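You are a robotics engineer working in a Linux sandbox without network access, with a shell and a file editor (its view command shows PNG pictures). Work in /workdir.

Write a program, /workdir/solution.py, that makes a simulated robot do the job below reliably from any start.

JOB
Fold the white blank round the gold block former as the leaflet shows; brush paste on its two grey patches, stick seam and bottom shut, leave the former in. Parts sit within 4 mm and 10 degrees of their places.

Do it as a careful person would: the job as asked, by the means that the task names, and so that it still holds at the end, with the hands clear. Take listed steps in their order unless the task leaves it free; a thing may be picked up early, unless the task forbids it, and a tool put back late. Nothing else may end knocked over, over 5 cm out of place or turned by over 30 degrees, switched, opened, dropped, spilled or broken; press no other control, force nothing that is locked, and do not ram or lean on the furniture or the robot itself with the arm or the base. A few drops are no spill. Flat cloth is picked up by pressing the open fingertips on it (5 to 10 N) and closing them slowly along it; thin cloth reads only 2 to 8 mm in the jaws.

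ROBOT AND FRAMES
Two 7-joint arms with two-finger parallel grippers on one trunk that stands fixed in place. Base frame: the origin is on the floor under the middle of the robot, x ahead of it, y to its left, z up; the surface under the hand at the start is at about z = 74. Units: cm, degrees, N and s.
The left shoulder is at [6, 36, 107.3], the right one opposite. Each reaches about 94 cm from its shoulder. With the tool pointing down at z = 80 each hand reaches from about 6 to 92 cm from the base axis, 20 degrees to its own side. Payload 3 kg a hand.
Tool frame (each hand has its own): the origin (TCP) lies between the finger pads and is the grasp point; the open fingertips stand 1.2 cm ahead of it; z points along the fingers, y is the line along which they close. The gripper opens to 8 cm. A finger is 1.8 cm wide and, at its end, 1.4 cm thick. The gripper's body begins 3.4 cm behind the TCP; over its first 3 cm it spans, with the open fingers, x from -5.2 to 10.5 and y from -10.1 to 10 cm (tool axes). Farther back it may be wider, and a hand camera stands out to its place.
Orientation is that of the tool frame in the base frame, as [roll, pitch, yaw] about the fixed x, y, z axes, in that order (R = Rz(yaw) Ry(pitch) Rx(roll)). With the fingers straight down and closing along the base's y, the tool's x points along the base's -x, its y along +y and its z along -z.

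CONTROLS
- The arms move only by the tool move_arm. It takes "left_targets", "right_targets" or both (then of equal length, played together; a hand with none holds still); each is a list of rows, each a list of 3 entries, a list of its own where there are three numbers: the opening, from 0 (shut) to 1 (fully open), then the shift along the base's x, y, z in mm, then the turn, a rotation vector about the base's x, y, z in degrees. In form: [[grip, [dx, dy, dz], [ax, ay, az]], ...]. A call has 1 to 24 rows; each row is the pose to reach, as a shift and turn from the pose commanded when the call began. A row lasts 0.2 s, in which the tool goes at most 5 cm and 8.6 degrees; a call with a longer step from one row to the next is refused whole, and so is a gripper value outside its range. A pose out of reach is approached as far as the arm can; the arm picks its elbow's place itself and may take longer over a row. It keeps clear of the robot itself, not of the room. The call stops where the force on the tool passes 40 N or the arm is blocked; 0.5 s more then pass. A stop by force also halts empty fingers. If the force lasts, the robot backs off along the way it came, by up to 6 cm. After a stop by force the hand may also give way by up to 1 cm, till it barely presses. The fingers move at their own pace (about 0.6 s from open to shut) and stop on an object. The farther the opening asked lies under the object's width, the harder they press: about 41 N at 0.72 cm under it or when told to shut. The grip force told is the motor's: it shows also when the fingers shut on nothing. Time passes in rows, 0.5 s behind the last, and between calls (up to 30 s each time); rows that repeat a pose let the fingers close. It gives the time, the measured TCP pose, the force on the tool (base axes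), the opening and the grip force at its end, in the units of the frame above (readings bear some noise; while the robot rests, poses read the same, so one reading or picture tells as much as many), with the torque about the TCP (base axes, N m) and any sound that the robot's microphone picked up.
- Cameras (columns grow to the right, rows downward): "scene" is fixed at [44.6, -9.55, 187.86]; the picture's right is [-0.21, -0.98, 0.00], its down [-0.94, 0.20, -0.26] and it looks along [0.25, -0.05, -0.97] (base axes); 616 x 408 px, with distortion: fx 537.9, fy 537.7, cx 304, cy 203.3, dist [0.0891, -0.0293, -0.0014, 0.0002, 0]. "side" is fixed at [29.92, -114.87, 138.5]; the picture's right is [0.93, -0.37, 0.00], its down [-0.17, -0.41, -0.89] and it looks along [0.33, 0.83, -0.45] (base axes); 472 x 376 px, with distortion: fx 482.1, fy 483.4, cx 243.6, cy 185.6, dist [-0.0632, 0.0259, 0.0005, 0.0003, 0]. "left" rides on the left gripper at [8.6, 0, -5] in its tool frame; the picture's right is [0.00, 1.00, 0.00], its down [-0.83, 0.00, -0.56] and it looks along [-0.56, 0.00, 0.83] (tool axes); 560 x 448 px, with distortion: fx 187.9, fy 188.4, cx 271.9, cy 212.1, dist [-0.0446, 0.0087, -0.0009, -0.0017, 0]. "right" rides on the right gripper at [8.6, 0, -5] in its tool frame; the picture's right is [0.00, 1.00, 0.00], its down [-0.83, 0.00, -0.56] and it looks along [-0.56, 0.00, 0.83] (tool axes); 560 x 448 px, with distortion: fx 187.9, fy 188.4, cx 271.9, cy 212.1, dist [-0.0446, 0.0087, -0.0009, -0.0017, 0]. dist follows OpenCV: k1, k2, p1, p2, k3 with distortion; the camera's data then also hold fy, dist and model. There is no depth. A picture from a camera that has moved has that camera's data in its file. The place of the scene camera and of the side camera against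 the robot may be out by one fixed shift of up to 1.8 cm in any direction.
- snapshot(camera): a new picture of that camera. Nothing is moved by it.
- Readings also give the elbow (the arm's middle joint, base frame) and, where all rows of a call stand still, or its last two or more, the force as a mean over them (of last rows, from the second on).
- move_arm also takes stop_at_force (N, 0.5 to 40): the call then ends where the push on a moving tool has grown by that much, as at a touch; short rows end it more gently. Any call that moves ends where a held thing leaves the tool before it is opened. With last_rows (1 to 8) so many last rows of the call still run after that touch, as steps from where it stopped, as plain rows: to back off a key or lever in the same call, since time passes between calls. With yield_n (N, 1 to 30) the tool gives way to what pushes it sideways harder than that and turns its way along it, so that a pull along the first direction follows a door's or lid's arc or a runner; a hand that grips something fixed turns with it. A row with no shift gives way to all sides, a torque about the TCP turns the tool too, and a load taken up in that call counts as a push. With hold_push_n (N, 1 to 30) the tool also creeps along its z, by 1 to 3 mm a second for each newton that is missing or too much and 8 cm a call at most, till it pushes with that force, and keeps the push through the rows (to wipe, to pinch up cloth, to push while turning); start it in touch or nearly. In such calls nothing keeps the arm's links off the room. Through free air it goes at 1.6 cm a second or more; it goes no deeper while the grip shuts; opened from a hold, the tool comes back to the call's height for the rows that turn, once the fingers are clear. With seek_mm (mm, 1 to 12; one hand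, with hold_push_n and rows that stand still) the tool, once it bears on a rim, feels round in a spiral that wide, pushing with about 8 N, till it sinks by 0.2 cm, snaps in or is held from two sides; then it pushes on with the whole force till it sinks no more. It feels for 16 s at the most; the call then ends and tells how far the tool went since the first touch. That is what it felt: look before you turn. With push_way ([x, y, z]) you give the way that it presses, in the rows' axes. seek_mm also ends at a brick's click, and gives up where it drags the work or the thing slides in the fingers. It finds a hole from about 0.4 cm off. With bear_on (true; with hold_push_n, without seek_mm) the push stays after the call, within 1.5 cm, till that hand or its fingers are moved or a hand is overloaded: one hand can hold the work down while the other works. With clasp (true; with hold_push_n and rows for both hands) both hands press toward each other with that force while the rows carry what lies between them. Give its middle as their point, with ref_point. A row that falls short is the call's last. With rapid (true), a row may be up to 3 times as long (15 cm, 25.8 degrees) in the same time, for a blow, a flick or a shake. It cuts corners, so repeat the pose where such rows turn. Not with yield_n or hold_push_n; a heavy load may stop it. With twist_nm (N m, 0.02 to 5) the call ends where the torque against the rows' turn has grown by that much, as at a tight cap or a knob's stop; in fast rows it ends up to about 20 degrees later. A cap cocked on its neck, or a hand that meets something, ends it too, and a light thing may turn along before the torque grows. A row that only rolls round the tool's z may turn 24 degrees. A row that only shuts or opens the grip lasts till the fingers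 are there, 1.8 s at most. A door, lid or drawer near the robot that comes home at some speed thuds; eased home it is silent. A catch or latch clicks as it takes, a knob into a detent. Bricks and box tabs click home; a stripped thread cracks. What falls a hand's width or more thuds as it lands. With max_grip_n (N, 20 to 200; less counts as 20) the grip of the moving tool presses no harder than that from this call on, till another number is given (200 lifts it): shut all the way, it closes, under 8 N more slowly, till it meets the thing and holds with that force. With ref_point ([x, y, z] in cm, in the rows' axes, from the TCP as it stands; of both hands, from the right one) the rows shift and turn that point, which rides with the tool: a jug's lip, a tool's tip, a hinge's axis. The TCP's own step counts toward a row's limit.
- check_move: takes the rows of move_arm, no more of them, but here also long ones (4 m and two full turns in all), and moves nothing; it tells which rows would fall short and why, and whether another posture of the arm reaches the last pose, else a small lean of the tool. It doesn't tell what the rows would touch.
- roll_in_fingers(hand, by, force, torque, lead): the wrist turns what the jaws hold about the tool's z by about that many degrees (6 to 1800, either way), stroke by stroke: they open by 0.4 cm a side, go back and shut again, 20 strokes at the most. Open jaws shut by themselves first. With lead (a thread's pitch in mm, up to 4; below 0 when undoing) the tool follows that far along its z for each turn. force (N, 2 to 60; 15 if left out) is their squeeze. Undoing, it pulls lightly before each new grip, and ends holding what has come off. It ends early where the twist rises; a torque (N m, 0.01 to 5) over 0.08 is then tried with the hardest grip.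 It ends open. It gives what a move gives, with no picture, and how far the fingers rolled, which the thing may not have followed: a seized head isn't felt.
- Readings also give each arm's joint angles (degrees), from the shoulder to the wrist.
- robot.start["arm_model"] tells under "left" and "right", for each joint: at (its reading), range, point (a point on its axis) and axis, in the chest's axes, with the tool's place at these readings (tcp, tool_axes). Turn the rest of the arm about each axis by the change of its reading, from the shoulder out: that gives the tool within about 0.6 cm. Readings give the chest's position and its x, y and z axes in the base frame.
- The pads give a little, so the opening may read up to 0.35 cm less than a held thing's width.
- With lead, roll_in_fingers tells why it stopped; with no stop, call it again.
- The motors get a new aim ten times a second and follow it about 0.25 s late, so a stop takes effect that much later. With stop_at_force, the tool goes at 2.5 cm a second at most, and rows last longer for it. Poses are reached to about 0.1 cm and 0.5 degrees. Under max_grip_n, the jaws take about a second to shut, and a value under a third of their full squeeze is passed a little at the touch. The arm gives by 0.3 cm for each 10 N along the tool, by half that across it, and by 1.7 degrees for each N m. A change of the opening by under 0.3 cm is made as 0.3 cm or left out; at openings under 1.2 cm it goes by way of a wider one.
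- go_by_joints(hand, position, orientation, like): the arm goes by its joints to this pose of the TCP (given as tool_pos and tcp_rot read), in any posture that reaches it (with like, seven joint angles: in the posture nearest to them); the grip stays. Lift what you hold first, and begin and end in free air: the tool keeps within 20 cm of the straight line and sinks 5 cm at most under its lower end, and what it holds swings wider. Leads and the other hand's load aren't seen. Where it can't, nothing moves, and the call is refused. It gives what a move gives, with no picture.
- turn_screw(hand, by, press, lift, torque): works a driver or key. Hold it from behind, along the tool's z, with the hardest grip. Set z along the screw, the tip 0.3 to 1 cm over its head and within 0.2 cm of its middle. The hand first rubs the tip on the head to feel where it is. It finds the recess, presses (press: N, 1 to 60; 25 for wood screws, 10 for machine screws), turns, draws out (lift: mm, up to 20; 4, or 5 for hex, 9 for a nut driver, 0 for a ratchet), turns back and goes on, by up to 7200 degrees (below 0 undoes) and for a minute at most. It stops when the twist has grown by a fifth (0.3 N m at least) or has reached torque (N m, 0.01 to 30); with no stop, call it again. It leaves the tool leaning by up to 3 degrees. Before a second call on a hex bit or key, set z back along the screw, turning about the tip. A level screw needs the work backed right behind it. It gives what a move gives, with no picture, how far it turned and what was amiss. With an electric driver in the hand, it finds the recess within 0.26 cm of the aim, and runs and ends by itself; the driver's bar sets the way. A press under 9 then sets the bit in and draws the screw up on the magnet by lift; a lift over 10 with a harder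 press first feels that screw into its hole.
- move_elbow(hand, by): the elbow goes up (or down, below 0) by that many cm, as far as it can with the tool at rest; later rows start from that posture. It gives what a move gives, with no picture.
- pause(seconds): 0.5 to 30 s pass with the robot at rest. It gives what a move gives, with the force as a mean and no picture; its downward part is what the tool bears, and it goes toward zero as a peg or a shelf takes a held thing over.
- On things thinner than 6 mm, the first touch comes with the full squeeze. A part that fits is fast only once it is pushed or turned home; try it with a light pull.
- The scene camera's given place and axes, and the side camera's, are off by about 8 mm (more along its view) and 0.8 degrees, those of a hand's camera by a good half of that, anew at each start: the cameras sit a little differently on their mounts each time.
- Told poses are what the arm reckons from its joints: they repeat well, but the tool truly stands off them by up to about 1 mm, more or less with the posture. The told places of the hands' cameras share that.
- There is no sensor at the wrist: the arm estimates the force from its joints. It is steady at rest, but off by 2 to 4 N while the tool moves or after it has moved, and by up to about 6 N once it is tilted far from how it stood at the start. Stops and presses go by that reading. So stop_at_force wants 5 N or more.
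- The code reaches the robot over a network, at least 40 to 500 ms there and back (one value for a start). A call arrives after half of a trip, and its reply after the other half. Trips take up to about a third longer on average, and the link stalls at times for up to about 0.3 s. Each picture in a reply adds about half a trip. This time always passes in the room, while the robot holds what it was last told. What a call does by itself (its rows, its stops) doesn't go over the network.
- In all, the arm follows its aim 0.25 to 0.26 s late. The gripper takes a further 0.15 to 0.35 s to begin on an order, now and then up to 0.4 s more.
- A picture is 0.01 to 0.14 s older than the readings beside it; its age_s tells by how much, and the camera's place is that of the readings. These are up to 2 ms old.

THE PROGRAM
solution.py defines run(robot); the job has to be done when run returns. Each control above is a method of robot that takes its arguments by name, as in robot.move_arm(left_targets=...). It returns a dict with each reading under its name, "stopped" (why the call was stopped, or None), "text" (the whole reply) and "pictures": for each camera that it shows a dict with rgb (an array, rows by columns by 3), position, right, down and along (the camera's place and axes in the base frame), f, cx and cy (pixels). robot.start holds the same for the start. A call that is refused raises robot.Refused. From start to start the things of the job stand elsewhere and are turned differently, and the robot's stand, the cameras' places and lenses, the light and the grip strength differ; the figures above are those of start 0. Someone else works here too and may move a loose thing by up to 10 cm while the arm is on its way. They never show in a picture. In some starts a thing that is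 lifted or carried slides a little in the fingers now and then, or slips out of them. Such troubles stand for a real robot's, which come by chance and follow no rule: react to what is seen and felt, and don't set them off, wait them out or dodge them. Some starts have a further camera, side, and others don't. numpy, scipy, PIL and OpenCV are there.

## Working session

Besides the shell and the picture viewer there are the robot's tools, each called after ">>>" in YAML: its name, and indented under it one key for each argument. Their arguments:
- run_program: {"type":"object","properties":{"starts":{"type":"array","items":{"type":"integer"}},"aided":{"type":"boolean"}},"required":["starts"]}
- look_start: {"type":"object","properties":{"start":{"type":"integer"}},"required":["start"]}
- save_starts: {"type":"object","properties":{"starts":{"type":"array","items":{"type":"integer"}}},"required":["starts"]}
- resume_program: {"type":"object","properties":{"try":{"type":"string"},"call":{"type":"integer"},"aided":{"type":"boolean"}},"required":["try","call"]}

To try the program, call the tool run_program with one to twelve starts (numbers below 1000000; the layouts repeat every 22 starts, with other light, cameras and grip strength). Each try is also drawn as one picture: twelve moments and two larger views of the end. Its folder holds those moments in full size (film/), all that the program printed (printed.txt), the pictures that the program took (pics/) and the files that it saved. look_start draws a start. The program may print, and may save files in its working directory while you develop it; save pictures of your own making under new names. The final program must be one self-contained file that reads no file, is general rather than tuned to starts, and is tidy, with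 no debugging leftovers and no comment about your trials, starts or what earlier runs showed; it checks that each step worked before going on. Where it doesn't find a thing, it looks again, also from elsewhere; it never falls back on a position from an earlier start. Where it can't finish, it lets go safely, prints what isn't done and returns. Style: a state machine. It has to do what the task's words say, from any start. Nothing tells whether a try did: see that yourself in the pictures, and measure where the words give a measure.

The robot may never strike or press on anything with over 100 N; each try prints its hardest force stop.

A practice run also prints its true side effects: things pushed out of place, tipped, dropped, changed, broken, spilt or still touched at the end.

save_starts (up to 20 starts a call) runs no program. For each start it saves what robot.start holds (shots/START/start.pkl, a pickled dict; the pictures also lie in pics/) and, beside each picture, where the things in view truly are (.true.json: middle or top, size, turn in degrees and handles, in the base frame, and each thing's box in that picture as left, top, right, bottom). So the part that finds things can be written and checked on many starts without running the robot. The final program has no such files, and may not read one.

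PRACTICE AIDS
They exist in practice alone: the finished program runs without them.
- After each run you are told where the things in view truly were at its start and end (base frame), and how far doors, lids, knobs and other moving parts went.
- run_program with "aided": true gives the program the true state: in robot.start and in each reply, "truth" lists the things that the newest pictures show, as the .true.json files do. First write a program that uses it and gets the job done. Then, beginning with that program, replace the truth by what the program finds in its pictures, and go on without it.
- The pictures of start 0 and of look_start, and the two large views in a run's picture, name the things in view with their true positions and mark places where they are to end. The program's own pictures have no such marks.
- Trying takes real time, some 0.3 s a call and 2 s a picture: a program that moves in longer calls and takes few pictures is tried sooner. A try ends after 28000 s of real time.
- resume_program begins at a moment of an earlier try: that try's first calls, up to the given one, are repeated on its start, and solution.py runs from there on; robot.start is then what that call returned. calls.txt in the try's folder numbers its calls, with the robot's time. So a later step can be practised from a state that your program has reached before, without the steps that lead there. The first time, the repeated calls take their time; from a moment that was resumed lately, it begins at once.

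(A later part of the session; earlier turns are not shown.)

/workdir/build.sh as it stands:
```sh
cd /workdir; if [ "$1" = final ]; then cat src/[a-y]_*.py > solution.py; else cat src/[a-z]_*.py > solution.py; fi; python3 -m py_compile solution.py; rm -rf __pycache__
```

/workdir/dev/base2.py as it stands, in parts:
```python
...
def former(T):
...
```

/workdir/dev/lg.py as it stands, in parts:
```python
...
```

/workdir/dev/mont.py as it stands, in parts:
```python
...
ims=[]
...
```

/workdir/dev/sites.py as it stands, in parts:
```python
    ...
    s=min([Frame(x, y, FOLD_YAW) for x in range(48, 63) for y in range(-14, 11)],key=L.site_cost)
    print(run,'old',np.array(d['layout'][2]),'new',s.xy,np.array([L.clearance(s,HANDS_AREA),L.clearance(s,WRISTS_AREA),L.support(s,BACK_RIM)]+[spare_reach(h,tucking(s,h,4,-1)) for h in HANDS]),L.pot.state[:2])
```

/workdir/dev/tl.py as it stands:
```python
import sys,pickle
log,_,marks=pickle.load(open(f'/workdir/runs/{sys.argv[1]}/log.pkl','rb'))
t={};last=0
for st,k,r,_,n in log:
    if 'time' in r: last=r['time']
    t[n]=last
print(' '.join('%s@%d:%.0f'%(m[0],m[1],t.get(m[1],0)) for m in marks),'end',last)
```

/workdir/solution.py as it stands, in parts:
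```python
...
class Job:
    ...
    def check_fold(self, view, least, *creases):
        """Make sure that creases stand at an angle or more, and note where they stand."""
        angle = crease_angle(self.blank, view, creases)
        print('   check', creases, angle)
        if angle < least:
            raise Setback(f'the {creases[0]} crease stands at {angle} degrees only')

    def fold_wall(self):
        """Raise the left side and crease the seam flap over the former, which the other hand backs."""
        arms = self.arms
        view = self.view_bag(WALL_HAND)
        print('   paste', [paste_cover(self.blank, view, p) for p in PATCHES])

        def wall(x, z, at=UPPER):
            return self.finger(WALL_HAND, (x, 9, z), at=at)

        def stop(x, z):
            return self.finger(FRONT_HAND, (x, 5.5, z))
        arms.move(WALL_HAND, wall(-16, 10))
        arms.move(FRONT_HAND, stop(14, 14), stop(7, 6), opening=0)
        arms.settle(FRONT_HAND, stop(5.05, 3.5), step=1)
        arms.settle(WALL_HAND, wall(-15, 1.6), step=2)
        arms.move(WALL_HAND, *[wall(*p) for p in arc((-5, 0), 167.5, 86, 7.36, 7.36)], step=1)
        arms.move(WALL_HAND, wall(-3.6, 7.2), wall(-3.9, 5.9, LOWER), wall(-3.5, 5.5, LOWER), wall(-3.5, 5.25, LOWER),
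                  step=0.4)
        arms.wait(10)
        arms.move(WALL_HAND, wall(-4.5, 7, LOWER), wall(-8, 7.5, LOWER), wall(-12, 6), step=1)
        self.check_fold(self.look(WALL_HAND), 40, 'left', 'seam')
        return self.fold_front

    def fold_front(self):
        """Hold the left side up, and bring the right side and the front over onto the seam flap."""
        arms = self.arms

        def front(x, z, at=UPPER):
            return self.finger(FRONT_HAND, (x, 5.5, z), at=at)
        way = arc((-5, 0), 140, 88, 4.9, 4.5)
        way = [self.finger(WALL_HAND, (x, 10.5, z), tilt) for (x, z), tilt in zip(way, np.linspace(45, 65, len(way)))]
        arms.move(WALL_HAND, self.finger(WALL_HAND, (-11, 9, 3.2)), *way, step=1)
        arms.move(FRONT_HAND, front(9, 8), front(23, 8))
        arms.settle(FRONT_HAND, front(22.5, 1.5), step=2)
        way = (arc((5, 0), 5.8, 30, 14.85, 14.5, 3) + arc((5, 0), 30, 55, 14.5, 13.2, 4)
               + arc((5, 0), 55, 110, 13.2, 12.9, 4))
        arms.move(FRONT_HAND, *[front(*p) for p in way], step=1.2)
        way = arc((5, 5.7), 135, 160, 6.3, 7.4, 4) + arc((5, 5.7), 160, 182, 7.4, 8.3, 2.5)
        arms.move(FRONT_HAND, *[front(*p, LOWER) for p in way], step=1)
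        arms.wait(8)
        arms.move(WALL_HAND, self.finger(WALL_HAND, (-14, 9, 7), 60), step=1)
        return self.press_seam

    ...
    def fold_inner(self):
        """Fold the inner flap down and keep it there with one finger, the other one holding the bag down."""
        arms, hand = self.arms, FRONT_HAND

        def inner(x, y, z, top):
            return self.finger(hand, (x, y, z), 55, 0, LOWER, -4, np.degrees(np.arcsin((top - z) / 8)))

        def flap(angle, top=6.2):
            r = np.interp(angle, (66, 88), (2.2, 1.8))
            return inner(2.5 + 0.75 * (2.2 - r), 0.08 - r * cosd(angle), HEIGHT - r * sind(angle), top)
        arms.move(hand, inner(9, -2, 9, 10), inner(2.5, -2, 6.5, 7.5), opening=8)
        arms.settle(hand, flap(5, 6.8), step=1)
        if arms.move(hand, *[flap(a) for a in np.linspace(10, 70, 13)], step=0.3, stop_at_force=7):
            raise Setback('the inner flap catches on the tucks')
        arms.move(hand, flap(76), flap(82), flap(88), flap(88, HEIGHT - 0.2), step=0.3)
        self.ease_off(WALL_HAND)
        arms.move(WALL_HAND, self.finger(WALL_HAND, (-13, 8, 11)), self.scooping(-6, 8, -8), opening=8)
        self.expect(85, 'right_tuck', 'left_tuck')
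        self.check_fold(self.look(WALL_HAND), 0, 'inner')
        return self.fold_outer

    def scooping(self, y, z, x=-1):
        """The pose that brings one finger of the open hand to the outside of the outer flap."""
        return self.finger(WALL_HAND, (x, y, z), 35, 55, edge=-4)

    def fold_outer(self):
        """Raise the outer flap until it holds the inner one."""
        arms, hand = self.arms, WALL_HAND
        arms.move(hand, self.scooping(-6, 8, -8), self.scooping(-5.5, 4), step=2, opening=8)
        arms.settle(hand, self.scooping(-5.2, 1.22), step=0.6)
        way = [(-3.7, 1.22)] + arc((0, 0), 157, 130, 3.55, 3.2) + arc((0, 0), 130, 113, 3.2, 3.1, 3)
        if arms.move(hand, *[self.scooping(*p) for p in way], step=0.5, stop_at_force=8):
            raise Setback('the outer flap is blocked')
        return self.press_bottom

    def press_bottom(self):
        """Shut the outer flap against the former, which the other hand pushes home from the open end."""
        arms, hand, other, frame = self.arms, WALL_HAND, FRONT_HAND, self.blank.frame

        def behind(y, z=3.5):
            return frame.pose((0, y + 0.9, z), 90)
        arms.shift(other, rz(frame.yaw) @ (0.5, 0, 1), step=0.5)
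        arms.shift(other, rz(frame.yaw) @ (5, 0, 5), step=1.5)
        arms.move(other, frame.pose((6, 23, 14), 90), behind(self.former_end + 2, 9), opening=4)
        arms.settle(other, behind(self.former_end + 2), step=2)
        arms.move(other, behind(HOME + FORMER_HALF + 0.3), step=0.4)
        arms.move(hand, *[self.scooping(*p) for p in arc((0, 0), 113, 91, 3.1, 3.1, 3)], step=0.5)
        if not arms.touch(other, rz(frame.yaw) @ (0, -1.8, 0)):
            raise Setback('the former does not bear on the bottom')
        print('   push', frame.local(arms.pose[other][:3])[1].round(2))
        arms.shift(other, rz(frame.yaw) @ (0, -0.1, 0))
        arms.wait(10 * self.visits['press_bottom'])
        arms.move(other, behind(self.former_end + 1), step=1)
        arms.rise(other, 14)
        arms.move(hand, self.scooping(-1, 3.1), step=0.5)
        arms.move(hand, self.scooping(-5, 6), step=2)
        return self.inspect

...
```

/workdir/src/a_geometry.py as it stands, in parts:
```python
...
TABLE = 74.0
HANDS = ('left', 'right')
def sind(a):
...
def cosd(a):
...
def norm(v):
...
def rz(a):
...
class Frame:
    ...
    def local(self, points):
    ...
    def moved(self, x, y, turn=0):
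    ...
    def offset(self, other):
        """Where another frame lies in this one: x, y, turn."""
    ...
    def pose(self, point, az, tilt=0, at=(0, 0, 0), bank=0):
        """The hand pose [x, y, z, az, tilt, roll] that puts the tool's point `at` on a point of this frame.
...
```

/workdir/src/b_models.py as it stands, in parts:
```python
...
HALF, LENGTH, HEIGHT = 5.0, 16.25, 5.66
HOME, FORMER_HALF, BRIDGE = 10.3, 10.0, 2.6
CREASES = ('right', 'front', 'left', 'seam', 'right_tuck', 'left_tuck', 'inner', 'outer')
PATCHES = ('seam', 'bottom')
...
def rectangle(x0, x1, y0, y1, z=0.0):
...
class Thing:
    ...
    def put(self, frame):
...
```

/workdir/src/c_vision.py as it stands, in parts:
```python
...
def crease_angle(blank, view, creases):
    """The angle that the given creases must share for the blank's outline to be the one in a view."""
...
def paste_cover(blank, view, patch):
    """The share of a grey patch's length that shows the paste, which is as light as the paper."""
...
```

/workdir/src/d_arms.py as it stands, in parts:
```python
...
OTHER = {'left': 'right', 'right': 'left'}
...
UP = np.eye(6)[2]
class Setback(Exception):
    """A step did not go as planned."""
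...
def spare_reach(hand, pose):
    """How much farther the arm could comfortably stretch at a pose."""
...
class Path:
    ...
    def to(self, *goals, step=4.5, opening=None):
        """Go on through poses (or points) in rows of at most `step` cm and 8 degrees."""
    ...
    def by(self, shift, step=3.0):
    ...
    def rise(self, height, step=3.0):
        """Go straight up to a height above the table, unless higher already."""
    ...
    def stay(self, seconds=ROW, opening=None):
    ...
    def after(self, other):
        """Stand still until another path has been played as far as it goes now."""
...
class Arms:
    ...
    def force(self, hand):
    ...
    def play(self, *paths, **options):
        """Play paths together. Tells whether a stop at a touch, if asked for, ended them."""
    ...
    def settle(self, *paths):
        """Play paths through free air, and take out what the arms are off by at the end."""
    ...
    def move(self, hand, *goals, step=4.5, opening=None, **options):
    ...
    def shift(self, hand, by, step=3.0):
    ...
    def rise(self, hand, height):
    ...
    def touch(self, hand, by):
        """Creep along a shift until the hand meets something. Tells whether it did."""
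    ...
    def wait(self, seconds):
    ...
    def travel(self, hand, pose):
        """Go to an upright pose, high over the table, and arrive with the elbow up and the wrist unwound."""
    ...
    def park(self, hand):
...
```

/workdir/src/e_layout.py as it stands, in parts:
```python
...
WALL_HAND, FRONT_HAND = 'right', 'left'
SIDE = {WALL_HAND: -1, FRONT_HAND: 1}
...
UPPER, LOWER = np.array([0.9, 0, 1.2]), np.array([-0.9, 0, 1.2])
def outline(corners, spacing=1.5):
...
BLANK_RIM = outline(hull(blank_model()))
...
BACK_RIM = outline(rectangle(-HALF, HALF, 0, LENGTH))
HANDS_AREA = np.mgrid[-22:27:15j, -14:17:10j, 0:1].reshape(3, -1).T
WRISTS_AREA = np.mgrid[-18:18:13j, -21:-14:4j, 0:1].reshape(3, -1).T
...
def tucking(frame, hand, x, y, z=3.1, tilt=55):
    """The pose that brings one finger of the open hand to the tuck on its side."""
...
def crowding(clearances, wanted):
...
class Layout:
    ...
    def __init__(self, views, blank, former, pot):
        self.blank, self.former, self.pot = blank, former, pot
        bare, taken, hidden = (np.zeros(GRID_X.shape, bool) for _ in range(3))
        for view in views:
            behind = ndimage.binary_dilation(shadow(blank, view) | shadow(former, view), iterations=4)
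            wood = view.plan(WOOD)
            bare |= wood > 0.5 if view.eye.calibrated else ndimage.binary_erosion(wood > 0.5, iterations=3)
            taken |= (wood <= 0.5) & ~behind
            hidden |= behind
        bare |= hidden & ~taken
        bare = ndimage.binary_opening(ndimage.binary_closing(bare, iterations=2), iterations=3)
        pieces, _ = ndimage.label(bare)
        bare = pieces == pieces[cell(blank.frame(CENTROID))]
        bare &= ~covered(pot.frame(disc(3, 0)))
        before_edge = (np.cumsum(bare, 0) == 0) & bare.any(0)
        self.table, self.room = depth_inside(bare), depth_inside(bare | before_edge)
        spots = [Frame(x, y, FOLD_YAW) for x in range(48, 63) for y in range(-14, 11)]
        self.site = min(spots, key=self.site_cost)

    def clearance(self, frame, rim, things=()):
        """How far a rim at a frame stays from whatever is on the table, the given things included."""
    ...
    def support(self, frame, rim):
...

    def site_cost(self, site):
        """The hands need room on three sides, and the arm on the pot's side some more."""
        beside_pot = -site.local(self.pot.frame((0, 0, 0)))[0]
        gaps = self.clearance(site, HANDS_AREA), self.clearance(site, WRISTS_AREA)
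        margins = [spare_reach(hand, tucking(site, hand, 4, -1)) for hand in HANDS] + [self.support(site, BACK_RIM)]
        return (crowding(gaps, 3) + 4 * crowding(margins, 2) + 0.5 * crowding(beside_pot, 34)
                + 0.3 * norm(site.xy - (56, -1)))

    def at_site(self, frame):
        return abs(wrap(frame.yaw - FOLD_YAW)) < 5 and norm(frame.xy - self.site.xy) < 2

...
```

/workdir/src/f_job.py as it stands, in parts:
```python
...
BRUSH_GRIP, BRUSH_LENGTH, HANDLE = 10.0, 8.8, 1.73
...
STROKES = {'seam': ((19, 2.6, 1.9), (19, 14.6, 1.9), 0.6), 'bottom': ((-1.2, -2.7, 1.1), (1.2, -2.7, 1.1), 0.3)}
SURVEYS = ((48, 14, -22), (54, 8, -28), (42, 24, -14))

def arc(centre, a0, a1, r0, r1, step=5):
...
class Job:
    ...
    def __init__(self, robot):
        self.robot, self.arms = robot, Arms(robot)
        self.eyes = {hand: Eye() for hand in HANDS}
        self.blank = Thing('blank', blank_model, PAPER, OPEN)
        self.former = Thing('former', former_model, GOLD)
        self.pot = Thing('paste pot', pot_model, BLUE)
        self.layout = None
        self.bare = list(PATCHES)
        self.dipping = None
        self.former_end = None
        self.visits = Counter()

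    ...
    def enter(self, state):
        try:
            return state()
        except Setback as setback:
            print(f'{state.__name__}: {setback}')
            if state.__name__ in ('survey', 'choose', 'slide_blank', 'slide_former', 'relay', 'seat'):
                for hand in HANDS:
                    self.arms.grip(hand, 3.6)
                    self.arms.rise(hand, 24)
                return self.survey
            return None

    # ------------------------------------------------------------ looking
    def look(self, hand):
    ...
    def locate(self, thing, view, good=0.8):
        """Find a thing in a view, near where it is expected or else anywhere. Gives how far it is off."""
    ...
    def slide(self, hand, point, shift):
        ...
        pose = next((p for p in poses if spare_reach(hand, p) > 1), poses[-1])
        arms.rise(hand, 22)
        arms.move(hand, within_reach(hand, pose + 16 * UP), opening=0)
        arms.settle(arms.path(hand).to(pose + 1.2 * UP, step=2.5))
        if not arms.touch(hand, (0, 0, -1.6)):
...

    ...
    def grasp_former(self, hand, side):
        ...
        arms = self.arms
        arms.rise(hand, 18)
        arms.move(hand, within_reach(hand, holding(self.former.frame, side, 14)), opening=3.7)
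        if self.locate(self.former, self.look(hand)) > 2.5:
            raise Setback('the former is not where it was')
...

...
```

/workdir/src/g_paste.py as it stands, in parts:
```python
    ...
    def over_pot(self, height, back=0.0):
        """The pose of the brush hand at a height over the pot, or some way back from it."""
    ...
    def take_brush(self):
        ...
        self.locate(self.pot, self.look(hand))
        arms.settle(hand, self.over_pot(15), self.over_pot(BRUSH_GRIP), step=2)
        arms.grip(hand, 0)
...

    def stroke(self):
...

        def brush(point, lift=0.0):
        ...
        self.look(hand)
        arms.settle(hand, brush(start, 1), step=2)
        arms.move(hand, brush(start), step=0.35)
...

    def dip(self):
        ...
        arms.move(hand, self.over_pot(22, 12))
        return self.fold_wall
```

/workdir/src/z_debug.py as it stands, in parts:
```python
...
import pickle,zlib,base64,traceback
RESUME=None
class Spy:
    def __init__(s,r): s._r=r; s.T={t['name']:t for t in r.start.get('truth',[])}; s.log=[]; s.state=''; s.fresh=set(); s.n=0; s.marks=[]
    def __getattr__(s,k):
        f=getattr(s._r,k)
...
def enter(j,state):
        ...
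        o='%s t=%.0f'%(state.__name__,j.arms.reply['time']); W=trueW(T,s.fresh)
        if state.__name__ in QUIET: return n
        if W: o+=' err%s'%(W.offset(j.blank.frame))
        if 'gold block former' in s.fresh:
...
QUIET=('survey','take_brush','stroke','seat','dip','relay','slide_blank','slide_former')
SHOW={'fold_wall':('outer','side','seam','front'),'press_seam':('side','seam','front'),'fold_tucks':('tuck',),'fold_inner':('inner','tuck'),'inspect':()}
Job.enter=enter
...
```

View /tmp/m.png

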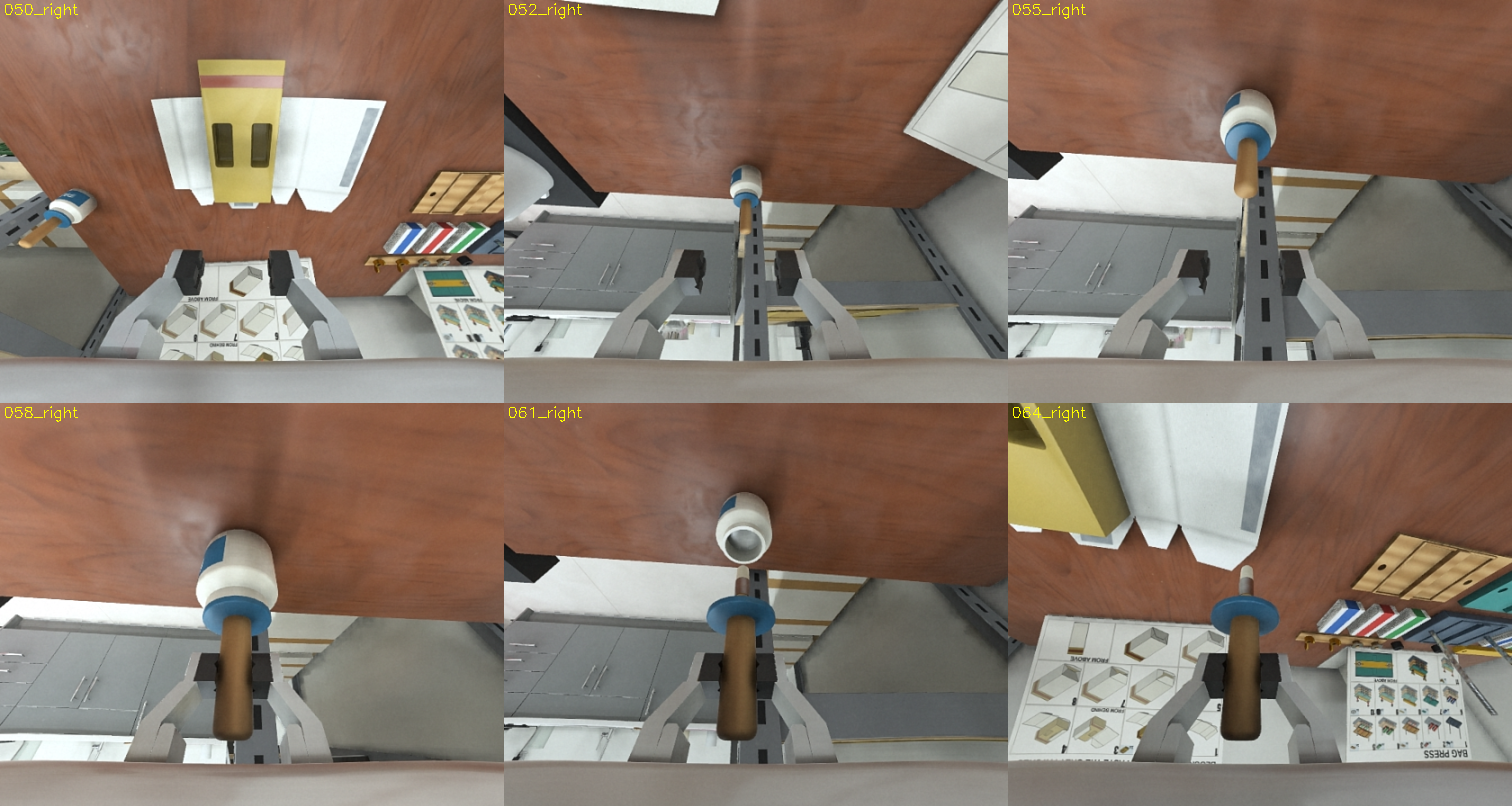

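```bash
cd /workdir; cat > src/h_fold.py <<'E'

    # ------------------------------------------------------------ the tube

    def finger(self, hand, *where, **how):
        return finger(self.blank.frame, hand, *where, **how)

    def view_bag(self, path, *others, y=7):
        """End a path with a look at the bag from that hand's side, and find the bag and the former anew."""
        self.arms.play(path.to(self.finger(path.hand, (SIDE[path.hand] * 9, y, 14)), opening=8), *others)
        view = self.look(path.hand)
        self.locate(self.former, view)
        self.locate(self.blank, view)
        return view

    def expect(self, angle, *creases):
        for name in creases:
            self.blank.angles[CREASES.index(name)] = self.blank.state[3 + CREASES.index(name)] = angle

    def check_fold(self, view, least, *creases):
        angle = crease_angle(self.blank, view, creases)
        DEBUG('check', creases[0], angle)
        if angle < least:
            raise Setback(f'the {creases[0]} crease stands at {angle} degrees only')

    def check_bearing(self, hand, least):
        DEBUG('bear', self.arms.force(hand)[2])
        if self.arms.force(hand)[2] < least:
            raise Setback('the finger does not bear on the bag')

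    def fold_wall(self):
        """Raise the left side and crease the seam flap over the former, which the other hand backs."""
        arms = self.arms

        def wall(x, z, at=UPPER):
            return self.finger(WALL_HAND, (x, 9, z), at=at)

        def stop(x, z):
            return self.finger(FRONT_HAND, (x, 5.5, z))
        arms.settle(arms.path(WALL_HAND).to(wall(-16, 10), opening=8).stay().to(wall(-15, 1.6), step=2),
                    arms.path(FRONT_HAND).to(stop(14, 14), stop(7, 6), opening=0).stay().to(stop(5.05, 3.5), step=1))
        path = arms.path(WALL_HAND).to(*[wall(*p) for p in arc((-5, 0), 167.5, 86, 7.36, 7.36)], step=1)
        arms.play(path.to(wall(-3.6, 7.2), wall(-3.9, 5.9, LOWER), wall(-3.5, 5.5, LOWER), wall(-3.5, 5.25, LOWER), step=0.4))
        arms.move(FRONT_HAND, stop(9, 8), stop(23, 8))
        arms.wait(8)
        arms.move(WALL_HAND, wall(-4.5, 7, LOWER), wall(-8, 7.5, LOWER), wall(-12, 6), step=1.5)
        self.check_fold(self.look(WALL_HAND), 40, 'left', 'seam')
        return self.fold_front

    def fold_front(self):
        """Hold the left side up, and bring the right side and the front over onto the seam flap."""
        arms = self.arms

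        def wall(x, z, tilt=45):
            return self.finger(WALL_HAND, (x, 10.5, z), tilt)

        def front(x, z, at=UPPER):
            return self.finger(FRONT_HAND, (x, 5.5, z), np.interp(z, (2.5, 7), (36, 45)) if x > 5 else 45, at=at)
        arms.settle(arms.path(WALL_HAND).to(wall(-12, 6), wall(-11, 3.2), step=2, opening=8),
                    arms.path(FRONT_HAND).to(front(23, 8), opening=0).to(front(22.5, 1.4), step=2))
        up = arc((-5, 0), 140, 88, 4.9, 4.5)
        holder = arms.path(WALL_HAND).to(*[wall(*p, t) for p, t in zip(up, np.linspace(45, 65, len(up)))], step=1)
        up = arc((5, 0), 5.4, 30, 14.85, 14.5, 3) + arc((5, 0), 34, 55, 14.3, 13.2, 4) + arc((5, 0), 59, 110, 13.2, 12.9, 4)
        over = arc((5, 5.7), 135, 160, 6.3, 7.4, 4) + arc((5, 5.7), 162, 182, 7.5, 8.3, 2.5)
        folder = arms.path(FRONT_HAND).to(*[front(*p) for p in up], step=1.2)
        arms.play(holder, folder.to(*[front(*p, LOWER) for p in over], step=1))
        arms.wait(6)
        arms.play(arms.path(WALL_HAND).to(wall(-14, 7, 60), step=1))
        return self.press_seam

    def press_seam(self):
        """Press the seam once more, farther along, and see that the tube stays shut."""
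        arms, hand = self.arms, FRONT_HAND
        seam = self.finger(hand, (-3.4, 10.5, HEIGHT - 0.35), at=LOWER)
        arms.play(arms.path(hand).by((0, 0, 1.5), 0.5).to(seam + 1.5 * UP).stay().to(seam, step=0.4).stay(2.6))
        self.check_bearing(hand, 3)
        away = arms.path(hand).by((0, 0, 2), 0.7).to(self.finger(hand, (12, 10, 12)), opening=8)
        self.expect(90, *CREASES[:4])
        self.check_fold(self.view_bag(arms.path(WALL_HAND).after(away), away), 85, *CREASES[:4])
        return self.fold_tucks

    # ------------------------------------------------------------ the bottom

    def former_end(self):
        return self.blank.frame.offset(self.former.frame)[1] + FORMER_HALF

    def pinning(self, hand):
        """The path on which one finger comes to hold the bag down, the other one just behind the former."""
        behind = max(self.former_end() + 0.55, HOME + FORMER_HALF + 0.85)
        pin = self.finger(hand, (SIDE[hand] * 3.4, behind - 7.9, HEIGHT - 0.5), 45, 0, LOWER, -4, -9)
        return self.arms.path(hand).to(pin + 4 * UP, opening=8).to(pin + 1.8 * UP, step=1.5)

    def pin(self, hand):
        return self.arms.path(hand).by((0, 0, -1.8), 0.4).stay()

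    def fold_tuck(self, hand):
        """Press a tuck past square, so that it stays far enough in for the inner flap to slide over it.

        Gives the paths on which this hand and the other one leave.
        """
        arms, frame, other = self.arms, self.blank.frame, OTHER[hand]
        path = arms.path(hand).to(self.finger(hand, (SIDE[hand] * 12, 6, 12)), tucking(frame, hand, 10, -1.8, 8), opening=8)
        arms.settle(path.to(tucking(frame, hand, 6, -1.8), step=1.5), self.pinning(other))
        pin = self.pin(other)
        angles = np.linspace(20, 110 + 6 * self.visits['fold_tucks'], 13)
        way = [tucking(frame, hand, 5 - TUCK_R * sind(a), 0.26 - TUCK_R * cosd(a)) for a in angles]
        arms.play(arms.path(hand).to(way[0], step=0.5).after(pin).to(*way[1:], step=0.5), pin)
        self.check_bearing(other, 6)
        arms.wait(5.5)
        self.expect(57, 'left_tuck' if hand == WALL_HAND else 'right_tuck')
        path = arms.path(hand).to(tucking(frame, hand, 3.8, -1.5), tucking(frame, hand, 7, -2.5), step=1)
        lift = arms.path(other).after(path).by((0, 0, 2), 0.7)
        return path.to(tucking(frame, hand, 12, -2, 10, 45), step=2.5), lift

    def fold_tucks(self):
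        path, lift = self.fold_tuck(WALL_HAND)
        self.view_bag(path, lift.to(self.finger(FRONT_HAND, (12, 10, 12))))
        path, lift = self.fold_tuck(FRONT_HAND)
        self.view_bag(lift, path.to(self.blank.frame.pose((13, -2, 10), 0)).to(self.blank.frame.pose((11, -2, 4), 0), step=2))
        self.check_fold(self.look(FRONT_HAND), 46, 'right_tuck', 'left_tuck')
        return self.fold_inner

    def fold_inner(self):
        """Fold the inner flap down and keep it there with one finger, the other one holding the bag down."""
        arms, hand, other = self.arms, FRONT_HAND, WALL_HAND

        def inner(x, y, z, top):
            return self.finger(hand, (x, y, z), 55, 0, LOWER, -4, np.degrees(np.arcsin((top - z) / 8)))

        def flap(angle, top=6.2):
            r = np.interp(angle, (66, 88), (2.2, 1.8))
            return inner(2.5 + 0.75 * (2.2 - r), 0.08 - r * cosd(angle), HEIGHT - r * sind(angle), top)
        path = arms.path(hand).rise(10).to(inner(9, -2, 9, 10), inner(2.5, -2, 6.5, 7.5), opening=8)
        arms.settle(path.stay().to(flap(5, 6.8), step=1), self.pinning(other))
        arms.play(self.pin(other))
        self.check_bearing(other, 6)
        if arms.move(hand, *[flap(a) for a in np.linspace(10, 70, 13)], step=0.3, stop_at_force=7):
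            raise Setback('the inner flap catches on the tucks')
        path = arms.path(hand).to(flap(76), flap(82), flap(88), flap(88, HEIGHT - 0.2), step=0.3)
        lift = arms.path(other).after(path).by((0, 0, 2), 0.7)
        arms.play(path, lift.to(self.finger(other, (-13, 8, 11)), self.scooping(-6, 8, -8)))
        self.expect(85, 'right_tuck', 'left_tuck')
        self.check_fold(self.look(other), 0, 'inner')
        return self.fold_outer

    def scooping(self, y, z, x=-1):
        """The pose that brings one finger of the open hand to the outside of the outer flap."""
        return self.finger(WALL_HAND, (x, y, z), 35, 55, edge=-4)

    def fold_outer(self):
        """Raise the outer flap until it holds the inner one, whose finger gives way upward."""
        arms, hand = self.arms, WALL_HAND
        arms.settle(arms.path(hand).to(self.scooping(-5.5, 4), step=2).to(self.scooping(-5.2, 1.22), step=0.6))
        way = [(-3.7, 1.22)] + arc((0, 0), 157, 130, 3.55, 3.2) + arc((0, 0), 126, 118, 3.2, 3.1, 4)
        if arms.move(hand, *[self.scooping(*p) for p in way], step=0.5, stop_at_force=8):
            raise Setback('the outer flap is blocked')
        lift = arms.path(FRONT_HAND).by((0, 0, 0.7), 0.35)
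        arms.play(lift, arms.path(hand).after(lift).to(*[self.scooping(*p) for p in arc((0, 0), 114, 104, 3.1, 3.1, 4)]))
        return self.press_bottom

    def press_bottom(self):
        """Shut the outer flap against the former, which the other hand pushes home from the open end."""
        arms, hand, other, frame = self.arms, WALL_HAND, FRONT_HAND, self.blank.frame
        end = self.former_end()

        def behind(y, z=3.5):
            return frame.pose((0, y + 0.9, z), 90)
        path = arms.path(other).by(rz(frame.yaw) @ (0.5, 0, 1), 0.5).by(rz(frame.yaw) @ (5, 0, 5), 2)
        path.to(frame.pose((6, 23, 14), 90), behind(end + 2, 9), opening=4)
        arms.settle(path.stay().to(behind(end + 2), step=2))
        shut = arms.path(hand).to(*[self.scooping(*p) for p in arc((0, 0), 100, 91, 3.1, 3.1, 3)])
        if arms.play(shut, arms.path(other).to(behind(HOME + FORMER_HALF + 0.3), step=0.4), stop_at_force=12):
            raise Setback('the former does not go home')
        if not arms.touch(other, rz(frame.yaw) @ (0, -1.2, 0)):
            raise Setback('the former does not bear on the bottom')
        DEBUG('push', frame.local(arms.pose[other][:3])[1] - 0.9 - HOME - FORMER_HALF, 'age', arms.time - self.pasted)
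        arms.shift(other, rz(frame.yaw) @ (0, -0.1, 0))
        arms.wait(10 * self.visits['press_bottom'])
        arms.play(arms.path(other).to(behind(end + 1), step=1).rise(14))
        arms.play(arms.path(hand).to(self.scooping(-1, 3.1), step=0.5).to(self.scooping(-5, 6), step=2))
        return self.inspect

    def inspect(self):
        arms = self.arms
        arms.park(FRONT_HAND)
        self.expect(90, *CREASES)
        self.former.put(self.blank.frame.moved(0, HOME))
        self.check_fold(self.view_bag(arms.path(WALL_HAND), y=1), 82, 'outer')
        DEBUG('home', self.former_end() - HOME - FORMER_HALF)
        arms.park(WALL_HAND)
        return None
E
python3 - <<'E'
s=open('/workdir/src/g_paste.py').read()
s=s.replace("        arms.rise(hand, 22)\n        arms.move(hand, self.over_pot(22, 14), opening=4)\n","""        arms.rise(hand, 24)
        arms.travel(hand, (58, -20, TABLE + 28, 130, 0, 0))
        arms.move(hand, self.over_pot(22, 14), opening=4)
""")
s=s.replace("arms.settle(hand, self.over_pot(15), self.over_pot(BRUSH_GRIP), step=2)","arms.settle(arms.path(hand).to(self.over_pot(15), self.over_pot(BRUSH_GRIP), step=2))")
s=s.replace("arms.settle(hand, brush(start, 1), step=2)","arms.settle(arms.path(hand).to(brush(start, 1), step=2))")
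s=s.replace("        arms.rise(hand, 18)\n        self.look(hand)\n","        self.pasted = arms.time\n        arms.rise(hand, 18)\n        self.look(hand)\n")
s=s.replace("        return self.fold_wall\n",'''        return self.check_paste

    def check_paste(self):
        arms = self.arms
        arms.travel(WALL_HAND, self.blank.frame.pose((-18, 4, 24), 0))
        view = self.view_bag(arms.path(WALL_HAND), arms.path(FRONT_HAND).to(self.finger(FRONT_HAND, (20, 5.5, 18)), opening=0))
        DEBUG('paste', [paste_cover(self.blank, view, p) for p in PATCHES])
        return self.fold_wall
''')
open('/workdir/src/g_paste.py','w').write(s)
s=open('/workdir/src/f_job.py').read()
s=s.replace("        self.former_end = None\n","        self.pasted = None\n")
s=s.replace("SURVEYS =","TUCK_R = 1.7\nSURVEYS =")
open('/workdir/src/f_job.py','w').write(s)
s=open('/workdir/src/e_layout.py').read()
s=s.replace("HANDS_AREA = np.mgrid","FINGERS_AREA = np.vstack([BLANK_RIM, outline(rectangle(-23, 25, 3, 9)), outline(rectangle(-14, 14, -12, 0))])\nHANDS_AREA = np.mgrid")
a=s.index("    def site_cost"); b=s.index("    def at_site")
s=s[:a]+'''    def site_cost(self, site):
        """The fingers need bare table, the hands like it, and the arm on the pot's side wants room."""
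        beside_pot = -site.local(self.pot.frame((0, 0, 0)))[0]
        margins = [spare_reach(hand, tucking(site, hand, 4, -1)) for hand in HANDS]
        margins += [self.support(site, BACK_RIM), self.clearance(site, FINGERS_AREA)]
        gaps = self.clearance(site, HANDS_AREA), self.clearance(site, WRISTS_AREA)
        return (4 * crowding(margins, 2) + 0.1 * crowding(gaps, 3) + 0.5 * crowding(beside_pot, 34)
                + 0.3 * norm(site.xy - (56, -1)))

'''+s[b:]
s=s.replace("for x in range(48, 63) for y in range(-14, 11)]","for x in range(50, 63) for y in range(-7, 8)]")
open('/workdir/src/e_layout.py','w').write(s)
s=open('/workdir/src/z_debug.py').read()
s=s.replace("RESUME=None\n","""RESUME=None
LINE=[]
def DEBUG(*a): LINE.append(' '.join(str(np.round(x,2)) if not isinstance(x,str) else x for x in a))
""")
s=s.replace("        if state.__name__ in QUIET: return n\n","        if LINE: o+=' {'+'; '.join(LINE)+'}'; LINE.clear()\n        elif state.__name__ in QUIET: return n\n")
s=s.replace("SHOW={","SHOW={'check_paste':(),")
open('/workdir/src/z_debug.py','w').write(s)
E
sh build.sh; sed -i 's/range(48, 63) for y in range(-14, 11)/range(50, 63) for y in range(-7, 8)/; s/L.clearance(s,HANDS_AREA),/L.clearance(s,FINGERS_AREA),L.clearance(s,HANDS_AREA),/' dev/sites.py; python3 dev/sites.py 042_start22 042_start14 042_start15 040_start26 040_start1 037_start23; rm -rf __pycache__
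```

```text
042_start22 old [ 56. -11.] new [56. -7.] [ 8.27 -1.5   8.    6.5   3.71  7.65] [ 79.72 -51.56]
042_start14 old [ 53. -11.] new [53. -7.] [ 6.32 -0.71  2.55  8.5   6.39 10.5 ] [ 66.87 -55.55]
042_start15 old [56.  1.] new [56.  1.] [12.02  6.   11.5   6.    6.28  5.72] [ 73.26 -32.77]
040_start26 old [57. -6.] new [57. -5.] [13.    2.   11.    2.5   3.52  6.3 ] [ 74.78 -49.61]
040_start1 old [50.  0.] new [51.  0.] [ 9.62  9.    2.   14.5  10.63 10.63] [ 53.09 -34.72]
037_start23 old [50. -1.] new [52. -1.] [ 8.08  7.57  1.   15.5   9.4  10.  ] [ 52.96 -34.63]
```

```bash
cd /workdir; sed -i 's/HANDS_AREA = np.mgrid\[-22:27:15j/HANDS_AREA = np.mgrid[-22:22:15j/' src/e_layout.py; sh build.sh; python3 dev/sites.py 042_start22 042_start14 040_start26; rm -rf __pycache__
```

```text
042_start22 old [ 56. -11.] new [56. -4.] [6.27 1.   5.   6.5  4.77 7.03] [ 79.72 -51.56]
042_start14 old [ 53. -11.] new [54. -5.] [4.61 2.   1.8  9.5  6.24 9.14] [ 66.87 -55.55]
040_start26 old [57. -6.] new [57. -1.] [9.92 3.   7.   2.5  4.79 5.35] [ 74.78 -49.61]
```

>>> run_program:
  starts: [22,14]
  aided: true

```text
start 22: the program ran to its end; ended at 391 s after 182 calls; force stops 0; side effects: none; picture: runs/045_start22/film.png
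truly, at the start (base frame, cm): white bag blank middle [67.2, -24.6, 74.0], turned -131.0 degrees; gold block former middle [81.4, 3.1, 76.6], turned -22.0 degrees; white bag blank inner bottom flap middle [49.8, -29.9, 76.0], turned to 21.5 degrees (shut 90.0, open 0.0); white bag blank right tuck middle [55.2, -24.4, 74.8], turned to 24.0 degrees (shut 90.0, open 0.0); white bag blank front middle [57.1, -36.4, 75.4], turned to 8.1 degrees (shut 90.0, open 0.0); white bag blank outer bottom flap middle [59.7, -18.2, 74.9], turned to 25.5 degrees (shut 90.0, open 0.0); white bag blank right side middle [62.2, -30.6, 74.2], turned to 3.6 degrees (shut 90.0, open 0.0); top board middle [65.8, 54.2, 75.1], turned -90.0 degrees; white bag blank left tuck middle [65.2, -12.9, 75.2], turned to 24.0 degrees (shut 90.0, open 0.0); white bag blank left side middle [72.3, -18.9, 74.6], turned to 11.0 degrees (shut 90.0, open 0.0); white bag blank seam flap middle [75.1, -16.2, 75.9], turned to 22.0 degrees (shut 90.0, open 0.0); press bed middle [79.5, 54.2, 83.1], turned -90.0 degrees; press board middle [65.8, 29.2, 74.8], turned -90.0 degrees
truly, at the end (base frame, cm): white bag blank middle [47.5, -3.9, 74.0], turned 90.0 degrees; gold block former middle [45.3, -3.9, 76.7], turned 90.0 degrees
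truly, parts that move: white bag blank inner bottom flap turns from 90 (shut) to 0 (open) degrees: 21.5 at the start, 21.5 to 89.6 on the way, 89.6 at the end; white bag blank right tuck turns from 90 (shut) to 0 (open) degrees: 24 at the start, 24 to 101.8 on the way, 89.1 at the end; white bag blank front turns from 90 (shut) to 0 (open) degrees: 8.1 at the start, 7.8 to 89.7 on the way, 89.1 at the end; white bag blank outer bottom flap turns from 90 (shut) to 0 (open) degrees: 25.5 at the start, 18.4 to 90.4 on the way, 90.4 at the end; white bag blank right side turns from 90 (shut) to 0 (open) degrees: 3.6 at the start, 1.9 to 91.3 on the way, 91.1 at the end; white bag blank left tuck turns from 90 (shut) to 0 (open) degrees: 24 at the start, 24 to 102.3 on the way, 89.1 at the end; white bag blank left side turns from 90 (shut) to 0 (open) degrees: 11 at the start, 11 to 92 on the way, 90.1 at the end; white bag blank seam flap turns from 90 (shut) to 0 (open) degrees: 22 at the start, 22 to 90 on the way, 89.6 at the end
check_paste t=226 {paste [1.   0.84]} err[ 0.06 -0.06  0.09] FinW[ 0.1  10.43  0.  ] 
fold_wall t=250 {check left 54} err[-0.04 -0.06  0.09] FinW[ 0.1  10.33  0.  ] f=8 ls=52 obf=23 rs=2 sf=52
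press_seam t=282 {bear 9.9; check right 90} err[ 0.21 -0.05  0.21] FinW[-0.   10.33  0.  ] f=89 ls=90 rs=91 sf=90
fold_tucks t=325 {bear 11.8; bear 14.4; check right_tuck 66} err[ 0.15 -0.07  0.52] FinW[-0.1  11.03  0.  ] lt=59 rt=59
fold_inner t=344 {bear 13.5; check inner 90} err[ 0.15 -0.07  0.52] FinW[-0.1  11.03  0.  ] ibf=88 lt=88 rt=88
inspect t=391 {push -0.2 age 160.3; check outer 90; home 0.06} err[ 0.16 -0.07  0.33] FinW[-0.   10.33  0.  ]

start 14: the program ran to its end; ended at 337 s after 155 calls; force stops 0; side effects: none; picture: runs/045_start14/film.png
truly, at the start (base frame, cm): white bag blank middle [61.2, -22.4, 74.0], turned 170.0 degrees; gold block former middle [62.0, 4.2, 76.6], turned -9.0 degrees; blue banded bundle middle [74.5, 21.2, 75.1], turned -90.0 degrees; white bag blank front middle [46.0, -19.8, 75.4], turned to 8.1 degrees (shut 90.0, open 0.0); press board middle [60.8, 29.2, 74.8], turned -90.0 degrees; red banded bundle middle [74.5, 29.2, 75.1], turned -90.0 degrees; white bag blank right side middle [53.5, -21.2, 74.2], turned to 3.6 degrees (shut 90.0, open 0.0); wing nut middle [84.6, 18.9, 76.0], turned 0.0 degrees; white bag blank inner bottom flap middle [47.8, -10.2, 76.0], turned to 21.5 degrees (shut 90.0, open 0.0); wing nut middle [84.6, 25.9, 76.0], turned 0.0 degrees; green banded bundle middle [74.5, 37.2, 75.1], turned -90.0 degrees; white bag blank right tuck middle [55.3, -12.0, 74.8], turned to 24.0 degrees (shut 90.0, open 0.0); parts rail middle [84.6, 28.7, 75.2], turned -90.0 degrees; washer middle [84.6, 32.7, 75.9], turned -90.0 degrees; white bag blank left side middle [68.8, -23.9, 74.6], turned to 11.0 degrees (shut 90.0, open 0.0); paste pot brush middle [66.7, -55.7, 80.8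], turned -125.0 degrees
truly, at the end (base frame, cm): white bag blank middle [45.9, -4.9, 74.0], turned 87.0 degrees; gold block former middle [43.8, -4.9, 76.7], turned 87.0 degrees; white bag blank left tuck middle [53.6, -8.8, 76.8], turned to 89.1 degrees (shut 90.0, open 0.0); white bag blank seam flap middle [45.3, -8.5, 79.5], turned to 89.8 degrees (shut 90.0, open 0.0); white bag blank left side middle [45.6, -9.9, 76.8], turned to 90.0 degrees (shut 90.0, open 0.0); white bag blank inner bottom flap middle [53.9, -5.4, 77.9], turned to 89.6 degrees (shut 90.0, open 0.0); white bag blank front middle [45.9, -5.0, 79.7], turned to 89.0 degrees (shut 90.0, open 0.0); white bag blank outer bottom flap middle [54.1, -5.3, 75.9], turned to 90.4 degrees (shut 90.0, open 0.0); white bag blank right tuck middle [54.0, -1.8, 76.8], turned to 89.1 degrees (shut 90.0, open 0.0); white bag blank right side middle [46.0, 0.0, 76.9], turned to 91.2 degrees (shut 90.0, open 0.0); leaflet middle [90.1, -32.0, 87.3], turned -74.0 degrees; paste pot brush middle [66.7, -55.8, 80.8], turned -125.0 degrees; paste pot middle [66.7, -55.7, 77.1], turned -125.0 degrees; blue banded bundle middle [74.5, 21.2, 75.1], turned -90.0 degrees
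truly, parts that move: white bag blank front turns from 90 (shut) to 0 (open) degrees: 8.1 at the start, 8 to 89.9 on the way, 89 at the end; white bag blank right side turns from 90 (shut) to 0 (open) degrees: 3.6 at the start, 2.1 to 91.3 on the way, 91.2 at the end; white bag blank inner bottom flap turns from 90 (shut) to 0 (open) degrees: 21.5 at the start, 21.5 to 89.6 on the way, 89.6 at the end; white bag blank right tuck turns from 90 (shut) to 0 (open) degrees: 24 at the start, 24 to 106.7 on the way, 89.1 at the end; white bag blank left side turns from 90 (shut) to 0 (open) degrees: 11 at the start, 11 to 91.7 on the way, 90 at the end; white bag blank outer bottom flap turns from 90 (shut) to 0 (open) degrees: 25.5 at the start, 18.6 to 90.4 on the way, 90.4 at the end; white bag blank left tuck turns from 90 (shut) to 0 (open) degrees: 24 at the start, 24 to 98.9 on the way, 89.1 at the end; white bag blank seam flap turns from 90 (shut) to 0 (open) degrees: 22 at the start, 22 to 90.4 on the way, 89.8 at the end
check_paste t=174 {paste [1.   0.84]} err[ 0.09 -0.07  0.51] FinW[ 0.12 10.44  0.  ] 
fold_wall t=199 {check left 54} err[-0.11 -0.08  0.51] FinW[ 0.12 10.44 -1.  ] f=8 ls=52 obf=23 rs=2 sf=53
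press_seam t=233 {bear 3.5; check right 90} err[-0.14 -0.04  0.14] FinW[-0.08 10.53  0.  ] f=89 ls=90 rs=91 sf=90
fold_tucks t=274 {bear 6.9; bear 11.9; check right_tuck 66} err[ 0.16 -0.1   0.61] FinW[-0.06 11.23  0.  ] lt=57 rt=62
fold_inner t=293 {bear 11.3; check inner 86} err[ 0.06 -0.1   0.61] FinW[-0.06 11.23  0.  ] ibf=83 lt=86 rt=86
inspect: the former is not to be seen
inspect t=337 {push -0.26 age 160.1} err[0.04 0.3  0.61] FinW[-0.11 10.23  0.  ]
```

```bash
cd /workdir; f=$(ls runs/045_start14/pics/*.png | tail -6); g=$(ls runs/045_start22/pics/*.png | tail -6); python3 dev/mont.py /tmp/m.png 4 0.7 $f $g; python3 dev/tl.py 045_start14; python3 dev/lg.py 045_start14 check_paste,fold_front,fold_tucks,fold_outer right | awk 'NR%2==1'
```

```text
survey@0:0 choose@22:40 seat@22:40 choose@42:83 seat@42:83 choose@57:102 take_brush@57:102 stroke@65:117 dip@75:133 stroke@79:142 dip@90:156 check_paste@98:168 fold_wall@101:174 fold_front@109:199 press_seam@116:225 fold_tucks@119:233 fold_inner@132:274 fold_outer@139:293 press_bottom@143:302 inspect@152:331 end 336.6
99 go_b 170 | [ 49.4 -23.   98. ] [-0.7 -0.8  0.4] [ 11  -9   6 143   1  46 107] 
110 move 201 | [ 43.1 -17.4  77.4] [-2.  2.  1.] [ 12  21   4 146  94  41  18] 
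112 move 208 | [ 43.3 -11.3  78.2] [-1.4  1.6  0.1] [  8  28   7 142 101  59   9] 
114 move 215 | [ 43.3 -11.3  78.2] [-1.6  2.3  1.4] [  8  28   7 142 101  59   9] 
116 move 225 | [ 43.  -20.5  80.9] [-1.4  2.5  0.5] [  2  19   1 148  88  59  14] 
121 move 237 | [60.6 -9.  77.1] [0.1 1.7 0.9] [10 53  4 89 46 76 36] 
123 paus 248 | [58.  -6.6 77.1] [ 4.3  0.3 -0.2] [12 50  5 94 47 72 35] 
126 move 255 | [35.9 -8.1 81.9] [-1.1  3.4  0.2] [ 24  10  14 154 126  32   4] 
128 paus 266 | [35.9 -8.1 80.4] [-4.4  2.  13.4] [ 24  14  13 153 129  34  -1] 
130 move 274 | [ 46.2 -15.5  88.2] [-1.2  2.5  0.7] [ 13   5   6 148  82  41  40] 
141 move 297 | [ 57.6 -10.5  75.7] [0.2 1.9 0.2] [ 18  44   1 102  32  60  33] 
143 move 302 | [ 53.2 -10.4  77.5] [ 0.5  0.8 -0.6] [ 18  37   2 112  34  56  32] 
```

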